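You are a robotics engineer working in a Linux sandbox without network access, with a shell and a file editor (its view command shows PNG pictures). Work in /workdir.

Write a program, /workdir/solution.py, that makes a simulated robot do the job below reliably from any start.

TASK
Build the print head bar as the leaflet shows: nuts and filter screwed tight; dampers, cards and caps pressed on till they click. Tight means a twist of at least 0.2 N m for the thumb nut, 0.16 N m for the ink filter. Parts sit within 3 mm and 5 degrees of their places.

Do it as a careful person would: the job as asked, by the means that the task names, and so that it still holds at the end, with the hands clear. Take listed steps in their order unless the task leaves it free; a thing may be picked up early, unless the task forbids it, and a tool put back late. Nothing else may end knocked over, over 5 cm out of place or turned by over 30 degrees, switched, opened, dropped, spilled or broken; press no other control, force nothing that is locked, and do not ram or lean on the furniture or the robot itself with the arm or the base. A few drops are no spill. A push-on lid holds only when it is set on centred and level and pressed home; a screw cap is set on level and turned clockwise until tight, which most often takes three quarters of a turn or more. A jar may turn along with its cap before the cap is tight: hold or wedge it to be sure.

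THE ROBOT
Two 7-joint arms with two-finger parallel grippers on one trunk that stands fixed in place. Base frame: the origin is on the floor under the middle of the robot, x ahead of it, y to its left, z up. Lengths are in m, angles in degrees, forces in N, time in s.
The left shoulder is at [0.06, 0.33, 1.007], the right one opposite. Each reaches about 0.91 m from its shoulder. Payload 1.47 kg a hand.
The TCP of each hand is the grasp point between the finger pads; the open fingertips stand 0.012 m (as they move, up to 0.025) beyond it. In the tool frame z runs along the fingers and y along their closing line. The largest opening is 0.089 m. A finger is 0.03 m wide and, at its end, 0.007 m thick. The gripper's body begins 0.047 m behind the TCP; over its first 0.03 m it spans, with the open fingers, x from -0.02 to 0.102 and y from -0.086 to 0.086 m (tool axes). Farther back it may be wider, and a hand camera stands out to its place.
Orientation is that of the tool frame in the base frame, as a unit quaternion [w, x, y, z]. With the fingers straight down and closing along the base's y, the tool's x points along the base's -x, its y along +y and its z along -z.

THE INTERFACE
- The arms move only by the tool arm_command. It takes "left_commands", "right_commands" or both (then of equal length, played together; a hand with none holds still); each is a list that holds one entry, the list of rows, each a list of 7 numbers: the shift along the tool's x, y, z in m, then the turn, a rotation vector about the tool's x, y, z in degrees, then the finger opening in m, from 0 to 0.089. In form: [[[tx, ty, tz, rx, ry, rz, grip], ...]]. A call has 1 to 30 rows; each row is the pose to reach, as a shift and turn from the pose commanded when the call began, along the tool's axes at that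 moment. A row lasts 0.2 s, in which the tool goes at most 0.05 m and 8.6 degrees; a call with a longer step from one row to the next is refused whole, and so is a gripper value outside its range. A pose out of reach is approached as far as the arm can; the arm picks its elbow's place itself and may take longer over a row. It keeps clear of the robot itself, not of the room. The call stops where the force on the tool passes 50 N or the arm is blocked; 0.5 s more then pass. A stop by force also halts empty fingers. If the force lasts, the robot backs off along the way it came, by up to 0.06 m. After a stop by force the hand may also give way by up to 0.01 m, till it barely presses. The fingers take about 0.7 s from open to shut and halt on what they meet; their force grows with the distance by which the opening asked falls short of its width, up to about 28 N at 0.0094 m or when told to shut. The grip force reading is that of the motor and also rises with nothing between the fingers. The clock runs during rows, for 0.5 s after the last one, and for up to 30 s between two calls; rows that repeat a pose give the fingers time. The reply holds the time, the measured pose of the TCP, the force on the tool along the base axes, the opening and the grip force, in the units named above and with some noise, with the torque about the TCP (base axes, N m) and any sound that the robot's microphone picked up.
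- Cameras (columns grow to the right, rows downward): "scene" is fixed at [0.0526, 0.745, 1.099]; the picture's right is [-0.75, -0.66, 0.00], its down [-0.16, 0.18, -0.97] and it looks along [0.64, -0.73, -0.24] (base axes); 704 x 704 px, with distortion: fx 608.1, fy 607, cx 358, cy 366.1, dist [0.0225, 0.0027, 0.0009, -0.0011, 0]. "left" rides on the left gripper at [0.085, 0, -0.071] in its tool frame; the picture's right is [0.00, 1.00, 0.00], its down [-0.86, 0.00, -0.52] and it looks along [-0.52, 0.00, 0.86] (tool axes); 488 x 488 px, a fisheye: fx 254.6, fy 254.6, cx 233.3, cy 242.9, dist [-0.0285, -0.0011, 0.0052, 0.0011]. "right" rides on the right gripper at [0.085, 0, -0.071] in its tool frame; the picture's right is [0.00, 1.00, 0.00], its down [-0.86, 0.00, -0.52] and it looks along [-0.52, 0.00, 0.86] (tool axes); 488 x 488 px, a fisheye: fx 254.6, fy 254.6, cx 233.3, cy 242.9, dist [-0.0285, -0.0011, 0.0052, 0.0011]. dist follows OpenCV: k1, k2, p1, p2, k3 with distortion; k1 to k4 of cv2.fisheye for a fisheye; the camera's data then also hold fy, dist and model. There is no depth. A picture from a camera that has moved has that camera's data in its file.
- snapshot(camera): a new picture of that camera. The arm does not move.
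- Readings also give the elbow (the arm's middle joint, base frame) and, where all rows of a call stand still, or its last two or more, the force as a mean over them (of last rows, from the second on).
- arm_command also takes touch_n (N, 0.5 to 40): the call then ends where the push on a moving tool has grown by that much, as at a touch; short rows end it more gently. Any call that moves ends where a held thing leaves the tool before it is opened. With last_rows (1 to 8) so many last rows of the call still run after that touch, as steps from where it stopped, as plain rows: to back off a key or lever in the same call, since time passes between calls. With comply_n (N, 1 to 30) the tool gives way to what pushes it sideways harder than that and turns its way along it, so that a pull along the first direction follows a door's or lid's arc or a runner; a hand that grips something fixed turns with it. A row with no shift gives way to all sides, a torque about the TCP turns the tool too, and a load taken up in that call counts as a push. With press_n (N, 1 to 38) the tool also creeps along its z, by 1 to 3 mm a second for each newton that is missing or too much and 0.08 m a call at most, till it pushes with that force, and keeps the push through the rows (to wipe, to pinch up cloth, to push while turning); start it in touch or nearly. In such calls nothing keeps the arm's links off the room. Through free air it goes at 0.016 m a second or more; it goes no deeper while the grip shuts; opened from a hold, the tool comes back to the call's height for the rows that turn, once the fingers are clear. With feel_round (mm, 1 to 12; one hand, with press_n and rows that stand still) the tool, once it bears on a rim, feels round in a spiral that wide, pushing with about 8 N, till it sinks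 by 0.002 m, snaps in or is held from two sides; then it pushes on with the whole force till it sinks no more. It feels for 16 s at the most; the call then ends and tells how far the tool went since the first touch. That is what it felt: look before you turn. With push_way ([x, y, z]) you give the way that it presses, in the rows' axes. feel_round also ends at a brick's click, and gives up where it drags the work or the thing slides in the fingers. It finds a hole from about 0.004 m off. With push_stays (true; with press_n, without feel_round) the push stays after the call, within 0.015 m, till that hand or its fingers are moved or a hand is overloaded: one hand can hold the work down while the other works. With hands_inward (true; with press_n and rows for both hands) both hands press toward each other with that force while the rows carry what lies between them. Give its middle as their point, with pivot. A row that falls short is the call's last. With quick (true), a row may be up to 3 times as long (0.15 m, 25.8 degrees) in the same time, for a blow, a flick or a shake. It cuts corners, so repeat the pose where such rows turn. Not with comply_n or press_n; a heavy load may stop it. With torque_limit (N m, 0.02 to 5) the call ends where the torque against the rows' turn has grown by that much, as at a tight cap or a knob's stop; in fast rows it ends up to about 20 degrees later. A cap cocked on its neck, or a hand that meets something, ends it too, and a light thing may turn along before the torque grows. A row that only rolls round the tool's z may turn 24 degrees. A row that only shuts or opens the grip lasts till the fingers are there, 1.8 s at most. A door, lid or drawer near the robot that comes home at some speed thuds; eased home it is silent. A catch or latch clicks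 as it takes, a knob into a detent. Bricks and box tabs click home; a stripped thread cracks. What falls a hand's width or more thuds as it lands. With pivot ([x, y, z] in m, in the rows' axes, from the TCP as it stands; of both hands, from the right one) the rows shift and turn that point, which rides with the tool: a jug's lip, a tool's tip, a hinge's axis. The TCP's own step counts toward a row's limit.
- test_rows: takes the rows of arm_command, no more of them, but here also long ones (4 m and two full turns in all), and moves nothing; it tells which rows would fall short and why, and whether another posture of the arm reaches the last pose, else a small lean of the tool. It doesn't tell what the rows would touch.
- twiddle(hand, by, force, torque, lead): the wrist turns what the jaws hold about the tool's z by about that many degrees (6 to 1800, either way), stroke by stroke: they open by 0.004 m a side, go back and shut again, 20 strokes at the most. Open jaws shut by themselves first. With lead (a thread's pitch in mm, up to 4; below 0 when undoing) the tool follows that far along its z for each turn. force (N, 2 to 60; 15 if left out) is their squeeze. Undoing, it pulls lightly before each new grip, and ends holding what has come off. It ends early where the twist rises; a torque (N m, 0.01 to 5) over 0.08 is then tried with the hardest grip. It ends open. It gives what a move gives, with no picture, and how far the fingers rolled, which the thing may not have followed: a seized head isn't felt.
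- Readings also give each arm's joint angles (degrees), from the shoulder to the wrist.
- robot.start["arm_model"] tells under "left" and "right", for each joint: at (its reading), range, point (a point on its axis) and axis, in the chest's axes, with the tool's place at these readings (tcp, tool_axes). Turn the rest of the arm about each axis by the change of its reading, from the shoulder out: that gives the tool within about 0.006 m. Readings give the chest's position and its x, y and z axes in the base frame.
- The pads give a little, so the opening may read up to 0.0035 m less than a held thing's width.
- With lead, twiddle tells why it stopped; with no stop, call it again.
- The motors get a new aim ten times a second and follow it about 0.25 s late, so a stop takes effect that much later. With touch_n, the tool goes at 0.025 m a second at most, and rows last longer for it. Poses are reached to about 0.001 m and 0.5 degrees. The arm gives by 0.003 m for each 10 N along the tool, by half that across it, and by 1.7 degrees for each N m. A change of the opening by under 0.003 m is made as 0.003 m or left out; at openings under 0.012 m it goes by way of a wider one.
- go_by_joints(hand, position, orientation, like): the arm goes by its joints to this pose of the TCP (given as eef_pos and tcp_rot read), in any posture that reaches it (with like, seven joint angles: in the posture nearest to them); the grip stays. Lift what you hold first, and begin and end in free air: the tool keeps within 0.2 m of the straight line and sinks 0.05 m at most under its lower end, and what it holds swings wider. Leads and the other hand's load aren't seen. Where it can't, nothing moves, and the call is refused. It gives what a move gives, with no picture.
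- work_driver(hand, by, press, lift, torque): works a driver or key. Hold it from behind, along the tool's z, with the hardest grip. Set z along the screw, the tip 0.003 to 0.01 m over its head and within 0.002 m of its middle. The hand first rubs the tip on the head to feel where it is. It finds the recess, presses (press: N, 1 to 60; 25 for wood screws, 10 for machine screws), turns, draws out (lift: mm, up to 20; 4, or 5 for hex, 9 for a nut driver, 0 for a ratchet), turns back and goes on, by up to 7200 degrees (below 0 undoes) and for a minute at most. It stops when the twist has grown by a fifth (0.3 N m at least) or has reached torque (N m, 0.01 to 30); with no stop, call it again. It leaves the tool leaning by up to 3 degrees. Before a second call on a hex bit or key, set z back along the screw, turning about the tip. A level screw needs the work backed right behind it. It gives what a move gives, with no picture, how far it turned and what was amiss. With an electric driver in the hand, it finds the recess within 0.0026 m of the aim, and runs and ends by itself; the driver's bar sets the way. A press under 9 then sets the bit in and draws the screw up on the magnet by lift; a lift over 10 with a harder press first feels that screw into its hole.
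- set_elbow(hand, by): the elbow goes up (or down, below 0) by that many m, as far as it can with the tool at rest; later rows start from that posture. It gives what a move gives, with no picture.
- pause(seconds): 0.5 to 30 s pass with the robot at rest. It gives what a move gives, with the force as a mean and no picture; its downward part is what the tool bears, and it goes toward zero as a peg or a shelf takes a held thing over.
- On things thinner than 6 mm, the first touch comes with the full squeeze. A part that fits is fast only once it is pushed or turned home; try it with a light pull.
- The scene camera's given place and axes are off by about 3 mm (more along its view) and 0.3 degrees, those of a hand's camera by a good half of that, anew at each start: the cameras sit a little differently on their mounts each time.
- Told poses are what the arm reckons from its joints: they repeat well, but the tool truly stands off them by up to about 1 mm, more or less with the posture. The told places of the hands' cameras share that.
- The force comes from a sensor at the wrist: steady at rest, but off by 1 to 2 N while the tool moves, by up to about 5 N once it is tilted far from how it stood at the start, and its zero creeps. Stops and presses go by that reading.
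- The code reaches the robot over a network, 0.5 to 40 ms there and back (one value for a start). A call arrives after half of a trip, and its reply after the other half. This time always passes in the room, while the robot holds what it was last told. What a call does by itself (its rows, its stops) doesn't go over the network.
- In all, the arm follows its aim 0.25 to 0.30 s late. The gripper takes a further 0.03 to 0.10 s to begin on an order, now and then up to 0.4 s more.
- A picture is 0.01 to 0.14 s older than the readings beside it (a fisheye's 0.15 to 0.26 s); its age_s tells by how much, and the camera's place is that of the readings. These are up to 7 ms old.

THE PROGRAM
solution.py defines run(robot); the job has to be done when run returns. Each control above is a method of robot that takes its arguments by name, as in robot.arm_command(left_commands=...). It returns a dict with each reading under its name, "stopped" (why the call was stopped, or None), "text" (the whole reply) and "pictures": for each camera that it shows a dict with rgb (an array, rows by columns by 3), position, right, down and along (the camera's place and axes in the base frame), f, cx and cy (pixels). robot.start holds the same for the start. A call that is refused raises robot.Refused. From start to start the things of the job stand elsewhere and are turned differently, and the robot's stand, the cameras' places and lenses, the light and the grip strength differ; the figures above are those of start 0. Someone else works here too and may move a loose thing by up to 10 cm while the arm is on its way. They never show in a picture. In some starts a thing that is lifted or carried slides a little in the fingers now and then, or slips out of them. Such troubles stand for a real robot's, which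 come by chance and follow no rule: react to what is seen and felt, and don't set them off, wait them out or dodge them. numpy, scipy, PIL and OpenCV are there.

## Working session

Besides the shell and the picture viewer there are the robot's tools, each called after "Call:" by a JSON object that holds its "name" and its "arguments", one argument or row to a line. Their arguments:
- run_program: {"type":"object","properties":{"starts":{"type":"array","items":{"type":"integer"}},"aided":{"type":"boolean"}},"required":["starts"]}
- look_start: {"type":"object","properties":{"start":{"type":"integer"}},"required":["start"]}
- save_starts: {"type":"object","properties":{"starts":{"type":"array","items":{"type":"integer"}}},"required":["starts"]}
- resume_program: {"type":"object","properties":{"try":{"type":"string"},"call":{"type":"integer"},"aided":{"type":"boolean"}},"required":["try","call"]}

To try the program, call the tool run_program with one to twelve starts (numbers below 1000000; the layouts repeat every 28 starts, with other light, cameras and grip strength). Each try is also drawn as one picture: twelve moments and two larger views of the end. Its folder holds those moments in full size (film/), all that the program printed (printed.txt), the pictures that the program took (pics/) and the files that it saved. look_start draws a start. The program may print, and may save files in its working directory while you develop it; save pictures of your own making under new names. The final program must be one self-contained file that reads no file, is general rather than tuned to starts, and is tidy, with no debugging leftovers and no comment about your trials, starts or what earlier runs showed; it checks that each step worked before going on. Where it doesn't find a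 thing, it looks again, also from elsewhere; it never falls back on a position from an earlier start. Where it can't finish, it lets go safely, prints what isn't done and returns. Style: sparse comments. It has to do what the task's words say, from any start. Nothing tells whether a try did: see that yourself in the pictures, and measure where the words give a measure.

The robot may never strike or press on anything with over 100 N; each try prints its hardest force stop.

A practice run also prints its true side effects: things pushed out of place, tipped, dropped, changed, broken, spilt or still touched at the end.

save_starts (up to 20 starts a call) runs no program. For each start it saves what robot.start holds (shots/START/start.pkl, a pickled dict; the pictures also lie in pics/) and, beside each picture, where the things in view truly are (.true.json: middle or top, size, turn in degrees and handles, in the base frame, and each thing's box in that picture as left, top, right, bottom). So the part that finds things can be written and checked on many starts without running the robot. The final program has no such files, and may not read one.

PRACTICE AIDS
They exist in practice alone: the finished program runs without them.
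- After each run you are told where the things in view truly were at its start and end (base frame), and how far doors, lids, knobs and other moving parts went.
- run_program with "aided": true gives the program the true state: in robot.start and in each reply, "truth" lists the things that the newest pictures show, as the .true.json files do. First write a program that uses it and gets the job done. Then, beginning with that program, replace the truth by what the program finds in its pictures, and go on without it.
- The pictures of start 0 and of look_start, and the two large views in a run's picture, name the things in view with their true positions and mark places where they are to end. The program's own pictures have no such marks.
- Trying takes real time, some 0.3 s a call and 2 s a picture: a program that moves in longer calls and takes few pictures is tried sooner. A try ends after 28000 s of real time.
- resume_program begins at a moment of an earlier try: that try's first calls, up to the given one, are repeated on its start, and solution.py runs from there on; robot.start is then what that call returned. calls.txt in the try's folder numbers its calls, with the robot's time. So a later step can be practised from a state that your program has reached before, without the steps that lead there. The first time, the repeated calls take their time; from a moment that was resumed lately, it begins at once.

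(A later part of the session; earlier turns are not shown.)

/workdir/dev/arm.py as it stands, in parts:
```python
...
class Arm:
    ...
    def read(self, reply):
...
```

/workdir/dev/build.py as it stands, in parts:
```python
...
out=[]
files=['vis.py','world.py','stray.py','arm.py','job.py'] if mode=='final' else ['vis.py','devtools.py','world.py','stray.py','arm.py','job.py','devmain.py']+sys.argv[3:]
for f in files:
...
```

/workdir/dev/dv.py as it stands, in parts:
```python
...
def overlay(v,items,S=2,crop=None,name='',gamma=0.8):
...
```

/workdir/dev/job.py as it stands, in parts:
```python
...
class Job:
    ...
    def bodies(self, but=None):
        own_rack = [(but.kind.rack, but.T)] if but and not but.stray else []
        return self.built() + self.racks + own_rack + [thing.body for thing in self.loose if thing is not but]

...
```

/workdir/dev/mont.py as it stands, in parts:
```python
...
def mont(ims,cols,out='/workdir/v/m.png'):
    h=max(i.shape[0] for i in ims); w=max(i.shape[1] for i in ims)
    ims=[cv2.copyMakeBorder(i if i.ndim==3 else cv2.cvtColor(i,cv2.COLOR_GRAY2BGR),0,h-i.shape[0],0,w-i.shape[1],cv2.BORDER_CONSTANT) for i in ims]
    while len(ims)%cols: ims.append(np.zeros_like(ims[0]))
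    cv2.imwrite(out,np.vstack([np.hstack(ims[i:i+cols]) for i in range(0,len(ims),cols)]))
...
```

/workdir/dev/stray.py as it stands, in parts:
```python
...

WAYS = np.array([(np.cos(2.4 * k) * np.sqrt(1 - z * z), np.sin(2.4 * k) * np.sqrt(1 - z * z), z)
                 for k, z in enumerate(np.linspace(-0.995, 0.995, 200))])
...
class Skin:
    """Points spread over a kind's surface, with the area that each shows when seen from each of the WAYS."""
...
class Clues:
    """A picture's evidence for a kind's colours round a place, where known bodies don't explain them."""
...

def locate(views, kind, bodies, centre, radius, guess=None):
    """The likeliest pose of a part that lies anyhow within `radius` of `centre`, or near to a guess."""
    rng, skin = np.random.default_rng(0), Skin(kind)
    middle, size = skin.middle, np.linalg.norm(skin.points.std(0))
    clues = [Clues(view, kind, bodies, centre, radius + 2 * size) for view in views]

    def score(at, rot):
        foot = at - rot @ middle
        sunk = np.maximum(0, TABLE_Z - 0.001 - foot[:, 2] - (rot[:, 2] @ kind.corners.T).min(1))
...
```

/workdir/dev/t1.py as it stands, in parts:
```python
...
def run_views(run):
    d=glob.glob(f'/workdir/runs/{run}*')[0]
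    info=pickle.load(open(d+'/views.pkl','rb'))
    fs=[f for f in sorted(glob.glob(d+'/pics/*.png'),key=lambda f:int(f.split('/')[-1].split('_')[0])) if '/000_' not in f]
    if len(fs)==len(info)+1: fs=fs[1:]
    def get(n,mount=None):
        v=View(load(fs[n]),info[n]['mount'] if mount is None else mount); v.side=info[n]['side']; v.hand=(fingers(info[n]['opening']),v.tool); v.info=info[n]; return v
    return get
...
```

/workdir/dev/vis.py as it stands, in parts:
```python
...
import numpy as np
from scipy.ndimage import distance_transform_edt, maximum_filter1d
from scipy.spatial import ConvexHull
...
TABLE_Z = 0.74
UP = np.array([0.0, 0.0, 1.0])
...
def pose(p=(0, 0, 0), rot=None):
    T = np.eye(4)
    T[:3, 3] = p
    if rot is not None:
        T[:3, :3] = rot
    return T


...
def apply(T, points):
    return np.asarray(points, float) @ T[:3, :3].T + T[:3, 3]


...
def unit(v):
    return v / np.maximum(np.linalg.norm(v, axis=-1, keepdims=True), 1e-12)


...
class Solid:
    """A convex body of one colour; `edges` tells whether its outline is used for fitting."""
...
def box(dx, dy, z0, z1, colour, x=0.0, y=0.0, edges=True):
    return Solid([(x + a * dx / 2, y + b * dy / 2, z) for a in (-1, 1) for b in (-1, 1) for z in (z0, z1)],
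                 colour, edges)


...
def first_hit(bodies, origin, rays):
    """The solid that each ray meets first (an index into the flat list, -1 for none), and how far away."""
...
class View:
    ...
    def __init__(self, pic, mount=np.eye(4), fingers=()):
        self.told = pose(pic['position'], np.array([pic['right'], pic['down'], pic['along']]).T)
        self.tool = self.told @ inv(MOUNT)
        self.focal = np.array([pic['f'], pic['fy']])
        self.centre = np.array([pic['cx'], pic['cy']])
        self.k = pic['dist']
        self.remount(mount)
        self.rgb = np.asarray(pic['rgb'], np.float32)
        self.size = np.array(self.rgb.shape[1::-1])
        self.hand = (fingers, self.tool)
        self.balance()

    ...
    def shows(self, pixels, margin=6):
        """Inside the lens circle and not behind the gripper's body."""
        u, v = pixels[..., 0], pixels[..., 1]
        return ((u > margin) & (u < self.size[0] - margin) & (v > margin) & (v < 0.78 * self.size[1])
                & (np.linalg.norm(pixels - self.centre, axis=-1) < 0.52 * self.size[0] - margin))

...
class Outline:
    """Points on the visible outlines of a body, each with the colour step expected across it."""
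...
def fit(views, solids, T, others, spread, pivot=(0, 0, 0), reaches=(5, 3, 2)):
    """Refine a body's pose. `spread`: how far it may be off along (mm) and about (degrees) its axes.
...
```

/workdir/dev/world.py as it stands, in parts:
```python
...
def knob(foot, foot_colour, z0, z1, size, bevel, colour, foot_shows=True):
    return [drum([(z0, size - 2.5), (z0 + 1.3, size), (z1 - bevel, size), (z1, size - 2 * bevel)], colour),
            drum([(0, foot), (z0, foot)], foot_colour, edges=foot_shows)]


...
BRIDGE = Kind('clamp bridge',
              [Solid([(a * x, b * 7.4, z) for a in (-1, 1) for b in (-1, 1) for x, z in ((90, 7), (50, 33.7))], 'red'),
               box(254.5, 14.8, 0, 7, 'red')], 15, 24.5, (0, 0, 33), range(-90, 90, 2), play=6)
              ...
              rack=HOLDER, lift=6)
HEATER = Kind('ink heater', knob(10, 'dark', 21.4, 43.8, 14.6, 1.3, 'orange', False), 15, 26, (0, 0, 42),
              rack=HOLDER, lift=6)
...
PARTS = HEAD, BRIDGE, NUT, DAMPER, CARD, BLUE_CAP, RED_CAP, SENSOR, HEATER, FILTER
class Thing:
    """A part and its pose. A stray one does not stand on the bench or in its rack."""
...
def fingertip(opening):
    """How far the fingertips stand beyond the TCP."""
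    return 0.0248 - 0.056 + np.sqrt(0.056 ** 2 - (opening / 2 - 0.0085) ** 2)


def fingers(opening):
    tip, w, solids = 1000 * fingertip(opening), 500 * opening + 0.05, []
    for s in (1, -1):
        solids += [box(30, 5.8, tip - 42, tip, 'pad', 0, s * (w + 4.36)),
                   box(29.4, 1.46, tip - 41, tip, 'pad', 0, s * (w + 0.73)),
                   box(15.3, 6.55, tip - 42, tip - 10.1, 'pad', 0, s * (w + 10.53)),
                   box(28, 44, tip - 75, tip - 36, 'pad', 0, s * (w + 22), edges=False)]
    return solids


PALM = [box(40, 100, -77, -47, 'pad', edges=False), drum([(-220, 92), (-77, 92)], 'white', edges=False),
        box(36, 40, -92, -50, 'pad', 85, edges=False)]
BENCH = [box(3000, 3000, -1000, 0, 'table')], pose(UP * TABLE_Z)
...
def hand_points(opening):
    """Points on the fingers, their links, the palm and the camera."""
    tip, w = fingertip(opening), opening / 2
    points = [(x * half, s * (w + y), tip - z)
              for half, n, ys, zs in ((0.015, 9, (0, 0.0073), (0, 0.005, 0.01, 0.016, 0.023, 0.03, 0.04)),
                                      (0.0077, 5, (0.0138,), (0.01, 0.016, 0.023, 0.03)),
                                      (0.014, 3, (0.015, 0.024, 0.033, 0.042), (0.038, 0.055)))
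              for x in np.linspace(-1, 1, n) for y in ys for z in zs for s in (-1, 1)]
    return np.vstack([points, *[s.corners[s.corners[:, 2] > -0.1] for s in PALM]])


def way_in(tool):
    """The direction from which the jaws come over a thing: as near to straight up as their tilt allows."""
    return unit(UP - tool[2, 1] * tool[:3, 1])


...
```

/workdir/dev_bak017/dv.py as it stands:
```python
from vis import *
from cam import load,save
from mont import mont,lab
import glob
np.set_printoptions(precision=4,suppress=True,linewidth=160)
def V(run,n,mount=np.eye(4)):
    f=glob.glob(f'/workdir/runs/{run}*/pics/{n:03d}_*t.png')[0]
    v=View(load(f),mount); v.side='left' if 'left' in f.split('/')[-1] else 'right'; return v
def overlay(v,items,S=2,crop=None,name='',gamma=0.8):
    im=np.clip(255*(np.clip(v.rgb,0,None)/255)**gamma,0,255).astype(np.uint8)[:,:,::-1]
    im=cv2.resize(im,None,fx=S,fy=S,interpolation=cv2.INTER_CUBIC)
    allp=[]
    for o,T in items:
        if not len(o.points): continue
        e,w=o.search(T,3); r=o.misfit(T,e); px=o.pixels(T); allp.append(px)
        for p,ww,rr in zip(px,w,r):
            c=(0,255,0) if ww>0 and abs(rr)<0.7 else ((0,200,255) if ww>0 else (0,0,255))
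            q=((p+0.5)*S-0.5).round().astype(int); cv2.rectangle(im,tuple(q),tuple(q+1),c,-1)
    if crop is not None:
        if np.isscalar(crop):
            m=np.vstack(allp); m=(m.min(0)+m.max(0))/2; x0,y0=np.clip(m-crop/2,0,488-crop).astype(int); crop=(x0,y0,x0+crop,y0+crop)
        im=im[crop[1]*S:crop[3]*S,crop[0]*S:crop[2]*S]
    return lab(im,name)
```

```bash
cd /workdir; rm -rf dev_bak026; cp -r dev dev_bak026; cd dev; python3 - <<'EOF'
import re
s=open('stray.py').read()
i=s.index('def locate(')
s=s[:i]+'''class Finder:
    """Finds the pose of a part that may lie anyhow, within `radius` of `centre`."""
    CELL = 0.003

    def __init__(self, views, kind, bodies, centre, radius):
        self.views, self.kind, self.bodies, self.centre, self.radius = views, kind, bodies, centre, radius
        self.rng, self.skin, self.ground = np.random.default_rng(0), Skin(kind), None
        self.size = np.linalg.norm(self.skin.points.std(0))
        self.clues = [Clues(view, kind, bodies, centre, radius + 2 * self.size) for view in views]

    def height(self, points):
        """How high points are over the bench or the known bodies."""
        half = len(self.ground) // 2
        cell = np.clip((points[..., :2] - self.centre[:2]) / self.CELL + half + 0.5, 0, 2 * half).astype(int)
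        return points[..., 2] - self.ground[cell[..., 1], cell[..., 0]]

    def lowest(self, foot, rot):
        return foot[..., 2] + (rot[..., 2, :] @ self.kind.corners.T).min(-1) - TABLE_Z

    def score(self, at, rot):
        """How well the pictures agree with these poses of the part's middle, unless it sinks in or floats."""
        foot = at - rot @ self.skin.middle
        value = np.mean([c.score(self.skin, foot, rot) for c in self.clues], 0) / self.skin.shows.sum(1).mean()
        if self.ground is None:
            return value
        low = self.lowest(foot, rot)
        free = np.minimum(low, self.height(self.skin.points[:150] @ rot.transpose(0, 2, 1) + foot[:, None]).min(1))
        return value - 30 * np.maximum(0, -0.001 - low) - 50 * np.maximum(0, free - 0.002)

    def refine(self, at, rot):
        """The best pose that grows out of these."""
        value, middle = self.score(at, rot), self.skin.middle
        scale = np.r_[0, np.geomspace(0.05, 1, 29)][:, None, None]
        for keep in np.geomspace(60, 5, 13).astype(int):
            best = np.argsort(-value)[:keep]
            swing = (self.rng.normal(0, 0.25, (30, keep, 3)) * scale).reshape(-1, 3)
            at = (at[best] + self.rng.normal(0, 0.25 * self.size, (30, keep, 3)) * scale).reshape(-1, 3)
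            rot = Rotation.from_rotvec(swing).as_matrix() @ np.tile(rot[best], (30, 1, 1))
            value = self.score(at, rot)
            best = value.reshape(30, keep).argmax(0) * keep + np.arange(keep)
            at, rot, value = at[best], rot[best], value[best]
        found = []
        for a, r in zip(at, rot):
            T, shown = fit(self.views, self.kind.shape, pose(a - r @ middle, r), self.bodies, (2, 2, 2, 5, 5, 5), middle)
            value = self.score(apply(T, middle)[None], T[None, :3, :3])[0]
            low = self.lowest(T[:3, 3], T[:3, :3])
            found.append(Thing(self.kind, pose(-UP * low * (low < 0.003)) @ T, shown * np.clip(value, 0, 1) ** 0.5, True))
            found[-1].parts = shown, value  #dev
        return max(found, key=lambda t: t.quality)

    def near(self, guess):
        """The part in the hand, close to where it is thought to be."""
        return self.refine(apply(guess, self.skin.middle) + self.rng.normal(0, 0.003, (1000, 3)),
                           Rotation.from_rotvec(self.rng.normal(0, 0.2, (1000, 3))).as_matrix() @ guess[:3, :3])

    def at_rest(self):
        """The part where it rests on the bench or on something else."""
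        half = int((self.radius + 3 * self.size) / self.CELL)
        side, eye = np.arange(-half, half + 1) * self.CELL, self.centre + 30 * UP
        grid = np.stack(np.meshgrid(self.centre[0] + side, self.centre[1] + side, [TABLE_Z]), -1).reshape(-1, 3)
        rays = unit(grid - eye)
        tops = eye[2] + rays[:, 2] * first_hit([*self.bodies, BENCH], eye, rays)[1]
        self.ground = maximum_filter(tops.reshape(len(side), -1), 3)
        spots = (grid[:, None] + np.arange(0.005, 0.1, 0.004)[:, None] * UP).reshape(-1, 3)
        spots = spots[(np.abs(spots - self.centre)[:, :2].max(1) < self.radius) & (self.height(spots) < 0.03)
                      & (spots[:, 0] > BENCH_X[0]) & (spots[:, 0] < BENCH_X[1])]
        heat, found = sum(c.heat(spots, min(self.size * 1.5, 0.025)) for c in self.clues), []
        while len(found) < 4 and not any(thing.quality > 0.8 for thing in found):
            seed = spots[heat.argmax()]
            heat[np.linalg.norm(spots - seed, axis=1) < 0.025] = -np.inf
            found.append(self.refine(seed + self.rng.normal(0, 0.004, (2000, 3)),
                                     Rotation.from_quat(self.rng.normal(size=(2000, 4))).as_matrix()))
        self.found = found  #dev
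        return max(found, key=lambda t: t.quality)
'''
s=s.replace("np.float32) \n","np.float32)\n")
s=s.replace("WAYS = np.array(","BENCH_X = 0.475, 0.83\nWAYS = np.array(")
open('stray.py','w').write(s)

s=open('vis.py').read()
s=s.replace("distance_transform_edt, maximum_filter1d","distance_transform_edt, maximum_filter, maximum_filter1d")
open('vis.py','w').write(s)

s=open('world.py').read()
s=s.replace("knob(10, 'dark', 21.4","knob(10, 'steel', 21.4")
s=s.replace("""                   box(28, 44, tip - 75, tip - 36, 'pad', 0, s * (w + 22), edges=False)]""",
"""                   Solid([(x, s * (w + y), tip - z) for x in (-14, 14)
                          for y, z in ((0, 36), (16, 36), (50, 64), (50, 75), (0, 75))], 'pad', edges=False)]""")
i=s.index('    tip, w = fingertip(opening), opening / 2'); j=s.index('def way_in')
s=s[:i]+'''    tip, w = 1000 * fingertip(opening), 500 * opening
    pad = [(y, z) for y in (0, 7.3) for z in (0, 5, 10, 16, 23, 30, 40)]
    back = [(13.8, z) for z in (10, 16, 23, 30)]
    link = (16, 36), (17, 44), (24, 51), (31, 57), (40, 61), (49, 64), (49, 72)
    points = [(x * half, s * (w + y), tip - z) for half, n, profile in ((15, 9, pad), (7.7, 5, back), (14, 3, link))
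              for x in np.linspace(-1, 1, n) for y, z in profile for s in (-1, 1)]
    return np.vstack([np.array(points) / 1000, *[s.corners[s.corners[:, 2] > -0.1] for s in PALM]])


'''+s[j:]
open('world.py','w').write(s)
EOF
cat > lo.py <<'EOF'
# lo.py RUN:pic[:kind] ... [-i] : redo a study offline
from t1 import *
from stray import *
import sys
ims=[]; K={k.name:k for k in PARTS}
def bodies_of(kw):
    out=[]
    for solids,T in kw['bodies']:
        L=[]
        for c,col in solids:
            s=Solid(c*1000,'table'); s.colour=col; L.append(s)
        out.append((L,T))
    return out
for a in sys.argv[1:]:
    if a[0]=='-': continue
    run,n=a.split(':')[:2]; G=run_views(run); n=int(n); v0=G(n); kw=[kw for tag,kw in v0.info['marks'] if tag=='study' and 'bodies' in kw][0]
    V=[G(n+k) for k in range(kw['n'])]; kind=K[kw['things'][0][0]]; B=bodies_of(kw); t=time.time()
    if 'guess' in kw: F=Finder(V,kind,B,apply(kw['guess'],Skin(kind).middle),0.02); f=F.near(kw['guess']); al=[f]
    else: x,y,r=kw['place']; F=Finder(V,kind,B,np.array([x,y,0.77]),r); f=F.at_rest(); al=F.found
    print(a[4:],kind.name,f'{time.time()-t:.0f}s',(f.at*1000).round(),f.T[:3,2].round(1),'q',round(f.quality,2),np.round(f.parts,2),[round(t.quality,2) for t in al],flush=True)
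    if '-i' in sys.argv:
        for v in V: ims.append(overlay(v,[(Outline(v,kind.shape,f.T,[v.hand]+B,3),f.T)],2,(0,0,488,400) if kind is BRIDGE or '-w' in sys.argv else 150,a[4:],gamma=.7)); ims[-1]=cv2.resize(ims[-1],(360,int(360*ims[-1].shape[0]/ims[-1].shape[1])),interpolation=cv2.INTER_AREA)
if ims: mont(ims,3)
EOF
python3 lo.py 025_start19:12 025_start21:57 025_start21:96 025_start21:112 025_start21:131 025_start22:46 025_start23:37 025_start23:79 025_start24:12 025_start24:55 025_start25:13 025_start25:79 025_start25:134 025_start26:26 025_start26:143 025_start26:150 025_start20:23 025_start20:29 2>&1 | sed 's/np.float64//g'
```

```text
start19:12 driver card 1s [806. -85. 746.] [-1.   0.2  0. ] q 0.87 [0.99 0.76] [(0.87)]
start21:57 thumb nut 3s [633. 168. 740.] [-0. -0.  1.] q 0.77 [0.86 0.78] [(0.77), (0.0), (0.0), (0.0)]
start21:96 ink damper 3s [653.  85. 783.] [-0.1 -0.8 -0.6] q 0.32 [0.53 0.36] [(0.15), (0.32), (0.3), (0.0)]
start21:112 ink damper 3s [475. -19. 765.] [ 0.1 -0.4 -0.9] q 0.05 [0.13 0.14] [(0.05), (0.0), (0.04), (0.0)]
start21:131 ink damper 4s [707. -63. 797.] [-0.2  0.5 -0.8] q 0.39 [1.   0.15] [(0.0), (0.0), (0.0), (0.39)]
start22:46 driver card 3s [743.  37. 782.] [ 0.  -0.9  0.5] q 0.39 [0.85 0.21] [(0.39), (0.29), (0.33), (0.13)]
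start23:37 thumb nut 3s [616. 194. 741.] [-0.1  0.1  1. ] q 0.73 [0.86 0.72] [(0.73), (0.0), (0.0), (0.0)]
start23:79 ink damper 3s [690. 170. 740.] [-0. -0.  1.] q 0.62 [0.94 0.44] [(0.62), (0.0), (0.0), (0.0)]
start24:12 level sensor 4s [ 534. -232.  759.] [ 0. -0.  1.] q 0.53 [0.85 0.39] [(0.53), (0.5), (0.18), (0.02)]
start24:55 driver card 4s [851. -50. 754.] [-0.1 -1.   0.1] q 0.48 [0.52 0.86] [(0.48), (0.0), (0.0), (0.0)]
start25:13 print head 3s [707. 246. 750.] [ 0.5 -0.3  0.8] q 0.64 [0.88 0.53] [(0.63), (0.58), (0.64), (0.61)]
start25:79 ink damper 3s [673. 107. 786.] [ 0.9 -0.4 -0. ] q 0.57 [0.85 0.46] [(0.57), (0.21), (0.0), (0.0)]
start25:134 ink damper 3s [659. 232. 740.] [ 0. -0.  1.] q 0.62 [0.98 0.41] [(0.62), (0.11), (0.38), (0.0)]
start26:26 ink heater 4s [ 624. -156.  746.] [-0.3  0.9  0.1] q 0.67 [0.8 0.7] [(0.67), (0.41), (0.02), (0.03)]
start26:143 ink filter 3s [572. -11. 740.] [0. 0. 1.] q 0.81 [0.94 0.75] [(0.31), (0.33), (0.81)]
start26:150 driver card 4s [691. -66. 773.] [ 0.1  1.  -0. ] q 0.75 [0.89 0.71] [(0.74), (0.75), (0.74), (0.19)]
start20:23 ink heater 2s [522.  56. 745.] [0.  1.  0.1] q 0.88 [0.95 0.86] [(0.88)]
start20:29 ink heater 4s [496.  90. 745.] [1.  0.1 0.3] q 0.69 [0.8  0.73] [(0.69), (0.02), (0.02), (0.18)]
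```

```bash
cd /workdir/dev; python3 lo.py -i 025_start21:96 025_start22:46 025_start24:55 025_start25:79 >/dev/null
```

```text
(no output)
```

View /workdir/v/m.png

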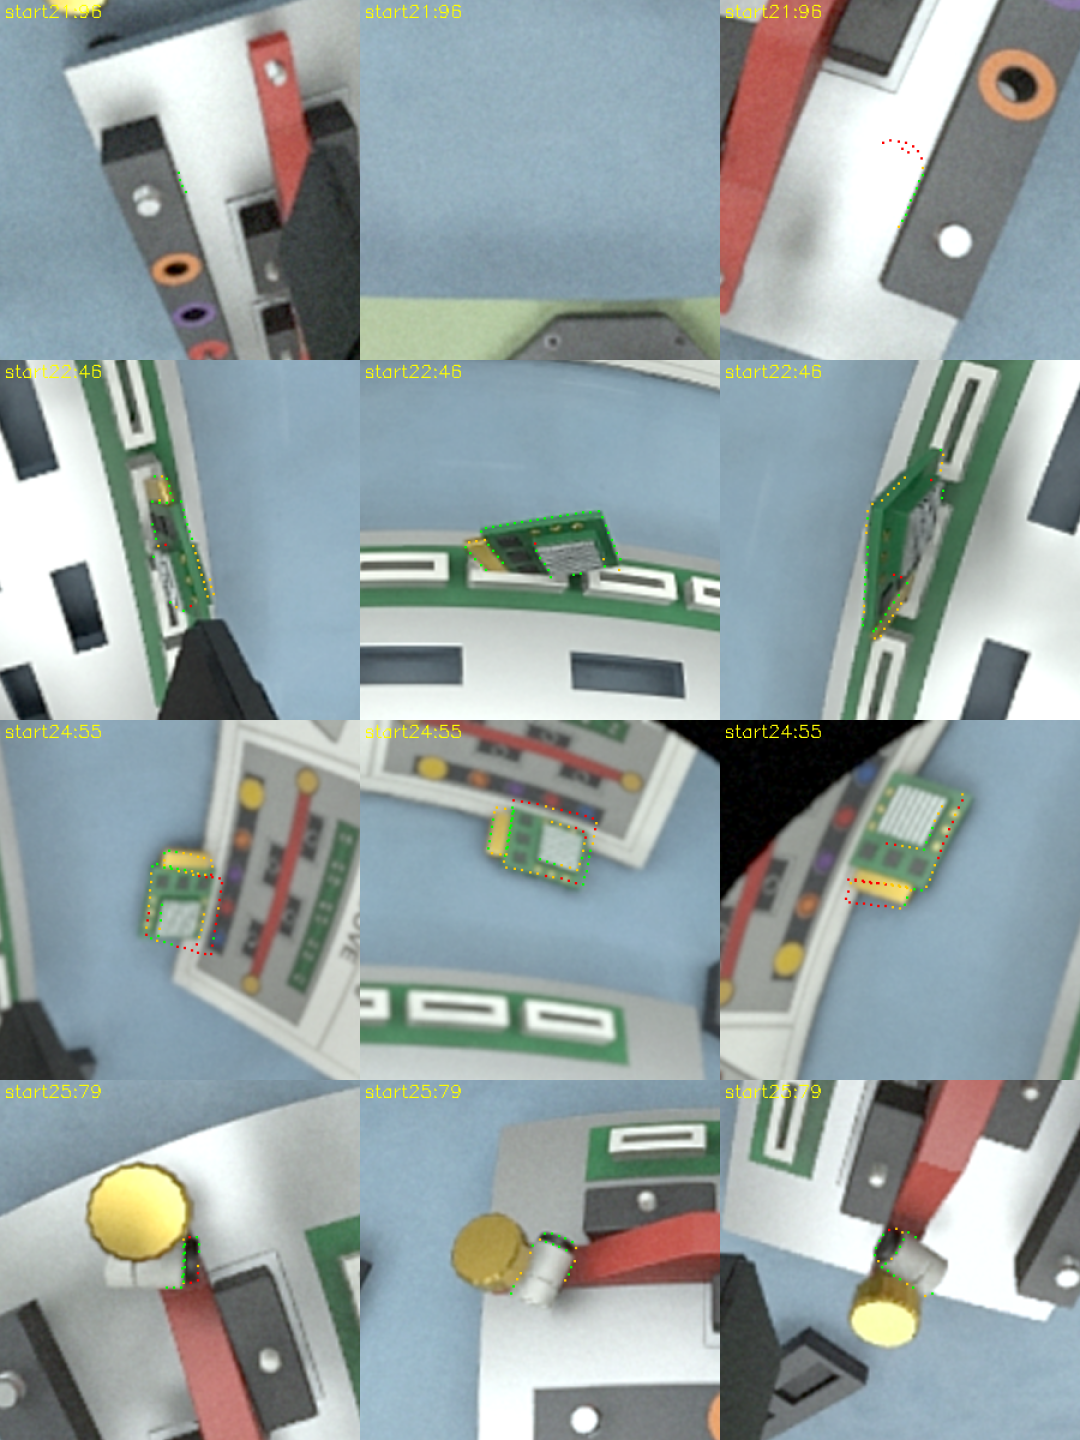

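```bash
cd /workdir/dev; grep -n "inspect" -B6 /workdir/runs/025_start22/log.txt | grep -o "picture [0-9]*\|inspect.*" | tr '\n' ' ' | cut -c1-700; echo; python3 - <<'EOF'
from t1 import *
G=run_views('025_start22')
for n in range(105,125):
    v=G(n)
    for tag,kw in v.info.get('marks',[]):
        if 'guess' in kw: print(n,kw['things'][0][0])
EOF
```

```text
picture 21 picture 22 inspect [-0.64 -1.02 -0.67] [-3.2  1.5 -1.6] 0.49 [0.88 0.32] picture 29 picture 30 inspect [-1.8   0.15 -1.38] [  0.   -0.8 -10.2] 0.4 [0.78 0.26] picture 87 picture 88 inspect [-4.77  1.22  2.7 ] [ 2.4  7.2 -0.6] 0.26 [0.54 0.24] picture 111 picture 112 inspect [ 0.31 -0.53 -1.46] [0.8 1.9 0.8] 0.25 [0.54 0.21] picture 114 picture 115 inspect [-2.82  0.75 -0.49] [ 1.3  6.2 -0.3] 0.28 [0.54 0.26] picture 123 picture 124 inspect [ 0.6  -0.32 -0.16] [-0.8  0.9  0.4] 0.28 [0.63 0.19] picture 126 picture 127 inspect [ 0.5   0.12 -0.26] [-0.2  1.   0.4] 0.29 [0.65 0.21] picture 135 picture 136 inspect [ 3.32 -0.77  0.27] [-1.9 -5.   1. ] 0.2 [0.48 0.17] picture 138 picture 

111 driver card
114 driver card
123 driver card
```

```bash
cd /workdir/dev; python3 lo.py -i 025_start22:111 025_start22:123 025_start22:105 025_start22:21 | sed 's/np.float64//g'
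```

```text
start22:111 driver card 1s [544.   8. 833.] [ 0.4 -0.4  0.8] q 0.26 [0.51 0.27] [np.float32(0.26)]
start22:123 driver card 2s [544.  -7. 831.] [0.4 0.4 0.8] q 0.27 [0.6 0.2] [np.float32(0.27)]
start22:105 driver card 1s [524.  26. 746.] [ 0. -1.  0.] q 0.97 [0.97 1.11] [(0.97)]
start22:21 level sensor 1s [549.  -1. 830.] [0. 0. 1.] q 0.51 [0.88 0.33] [np.float32(0.51)]
```

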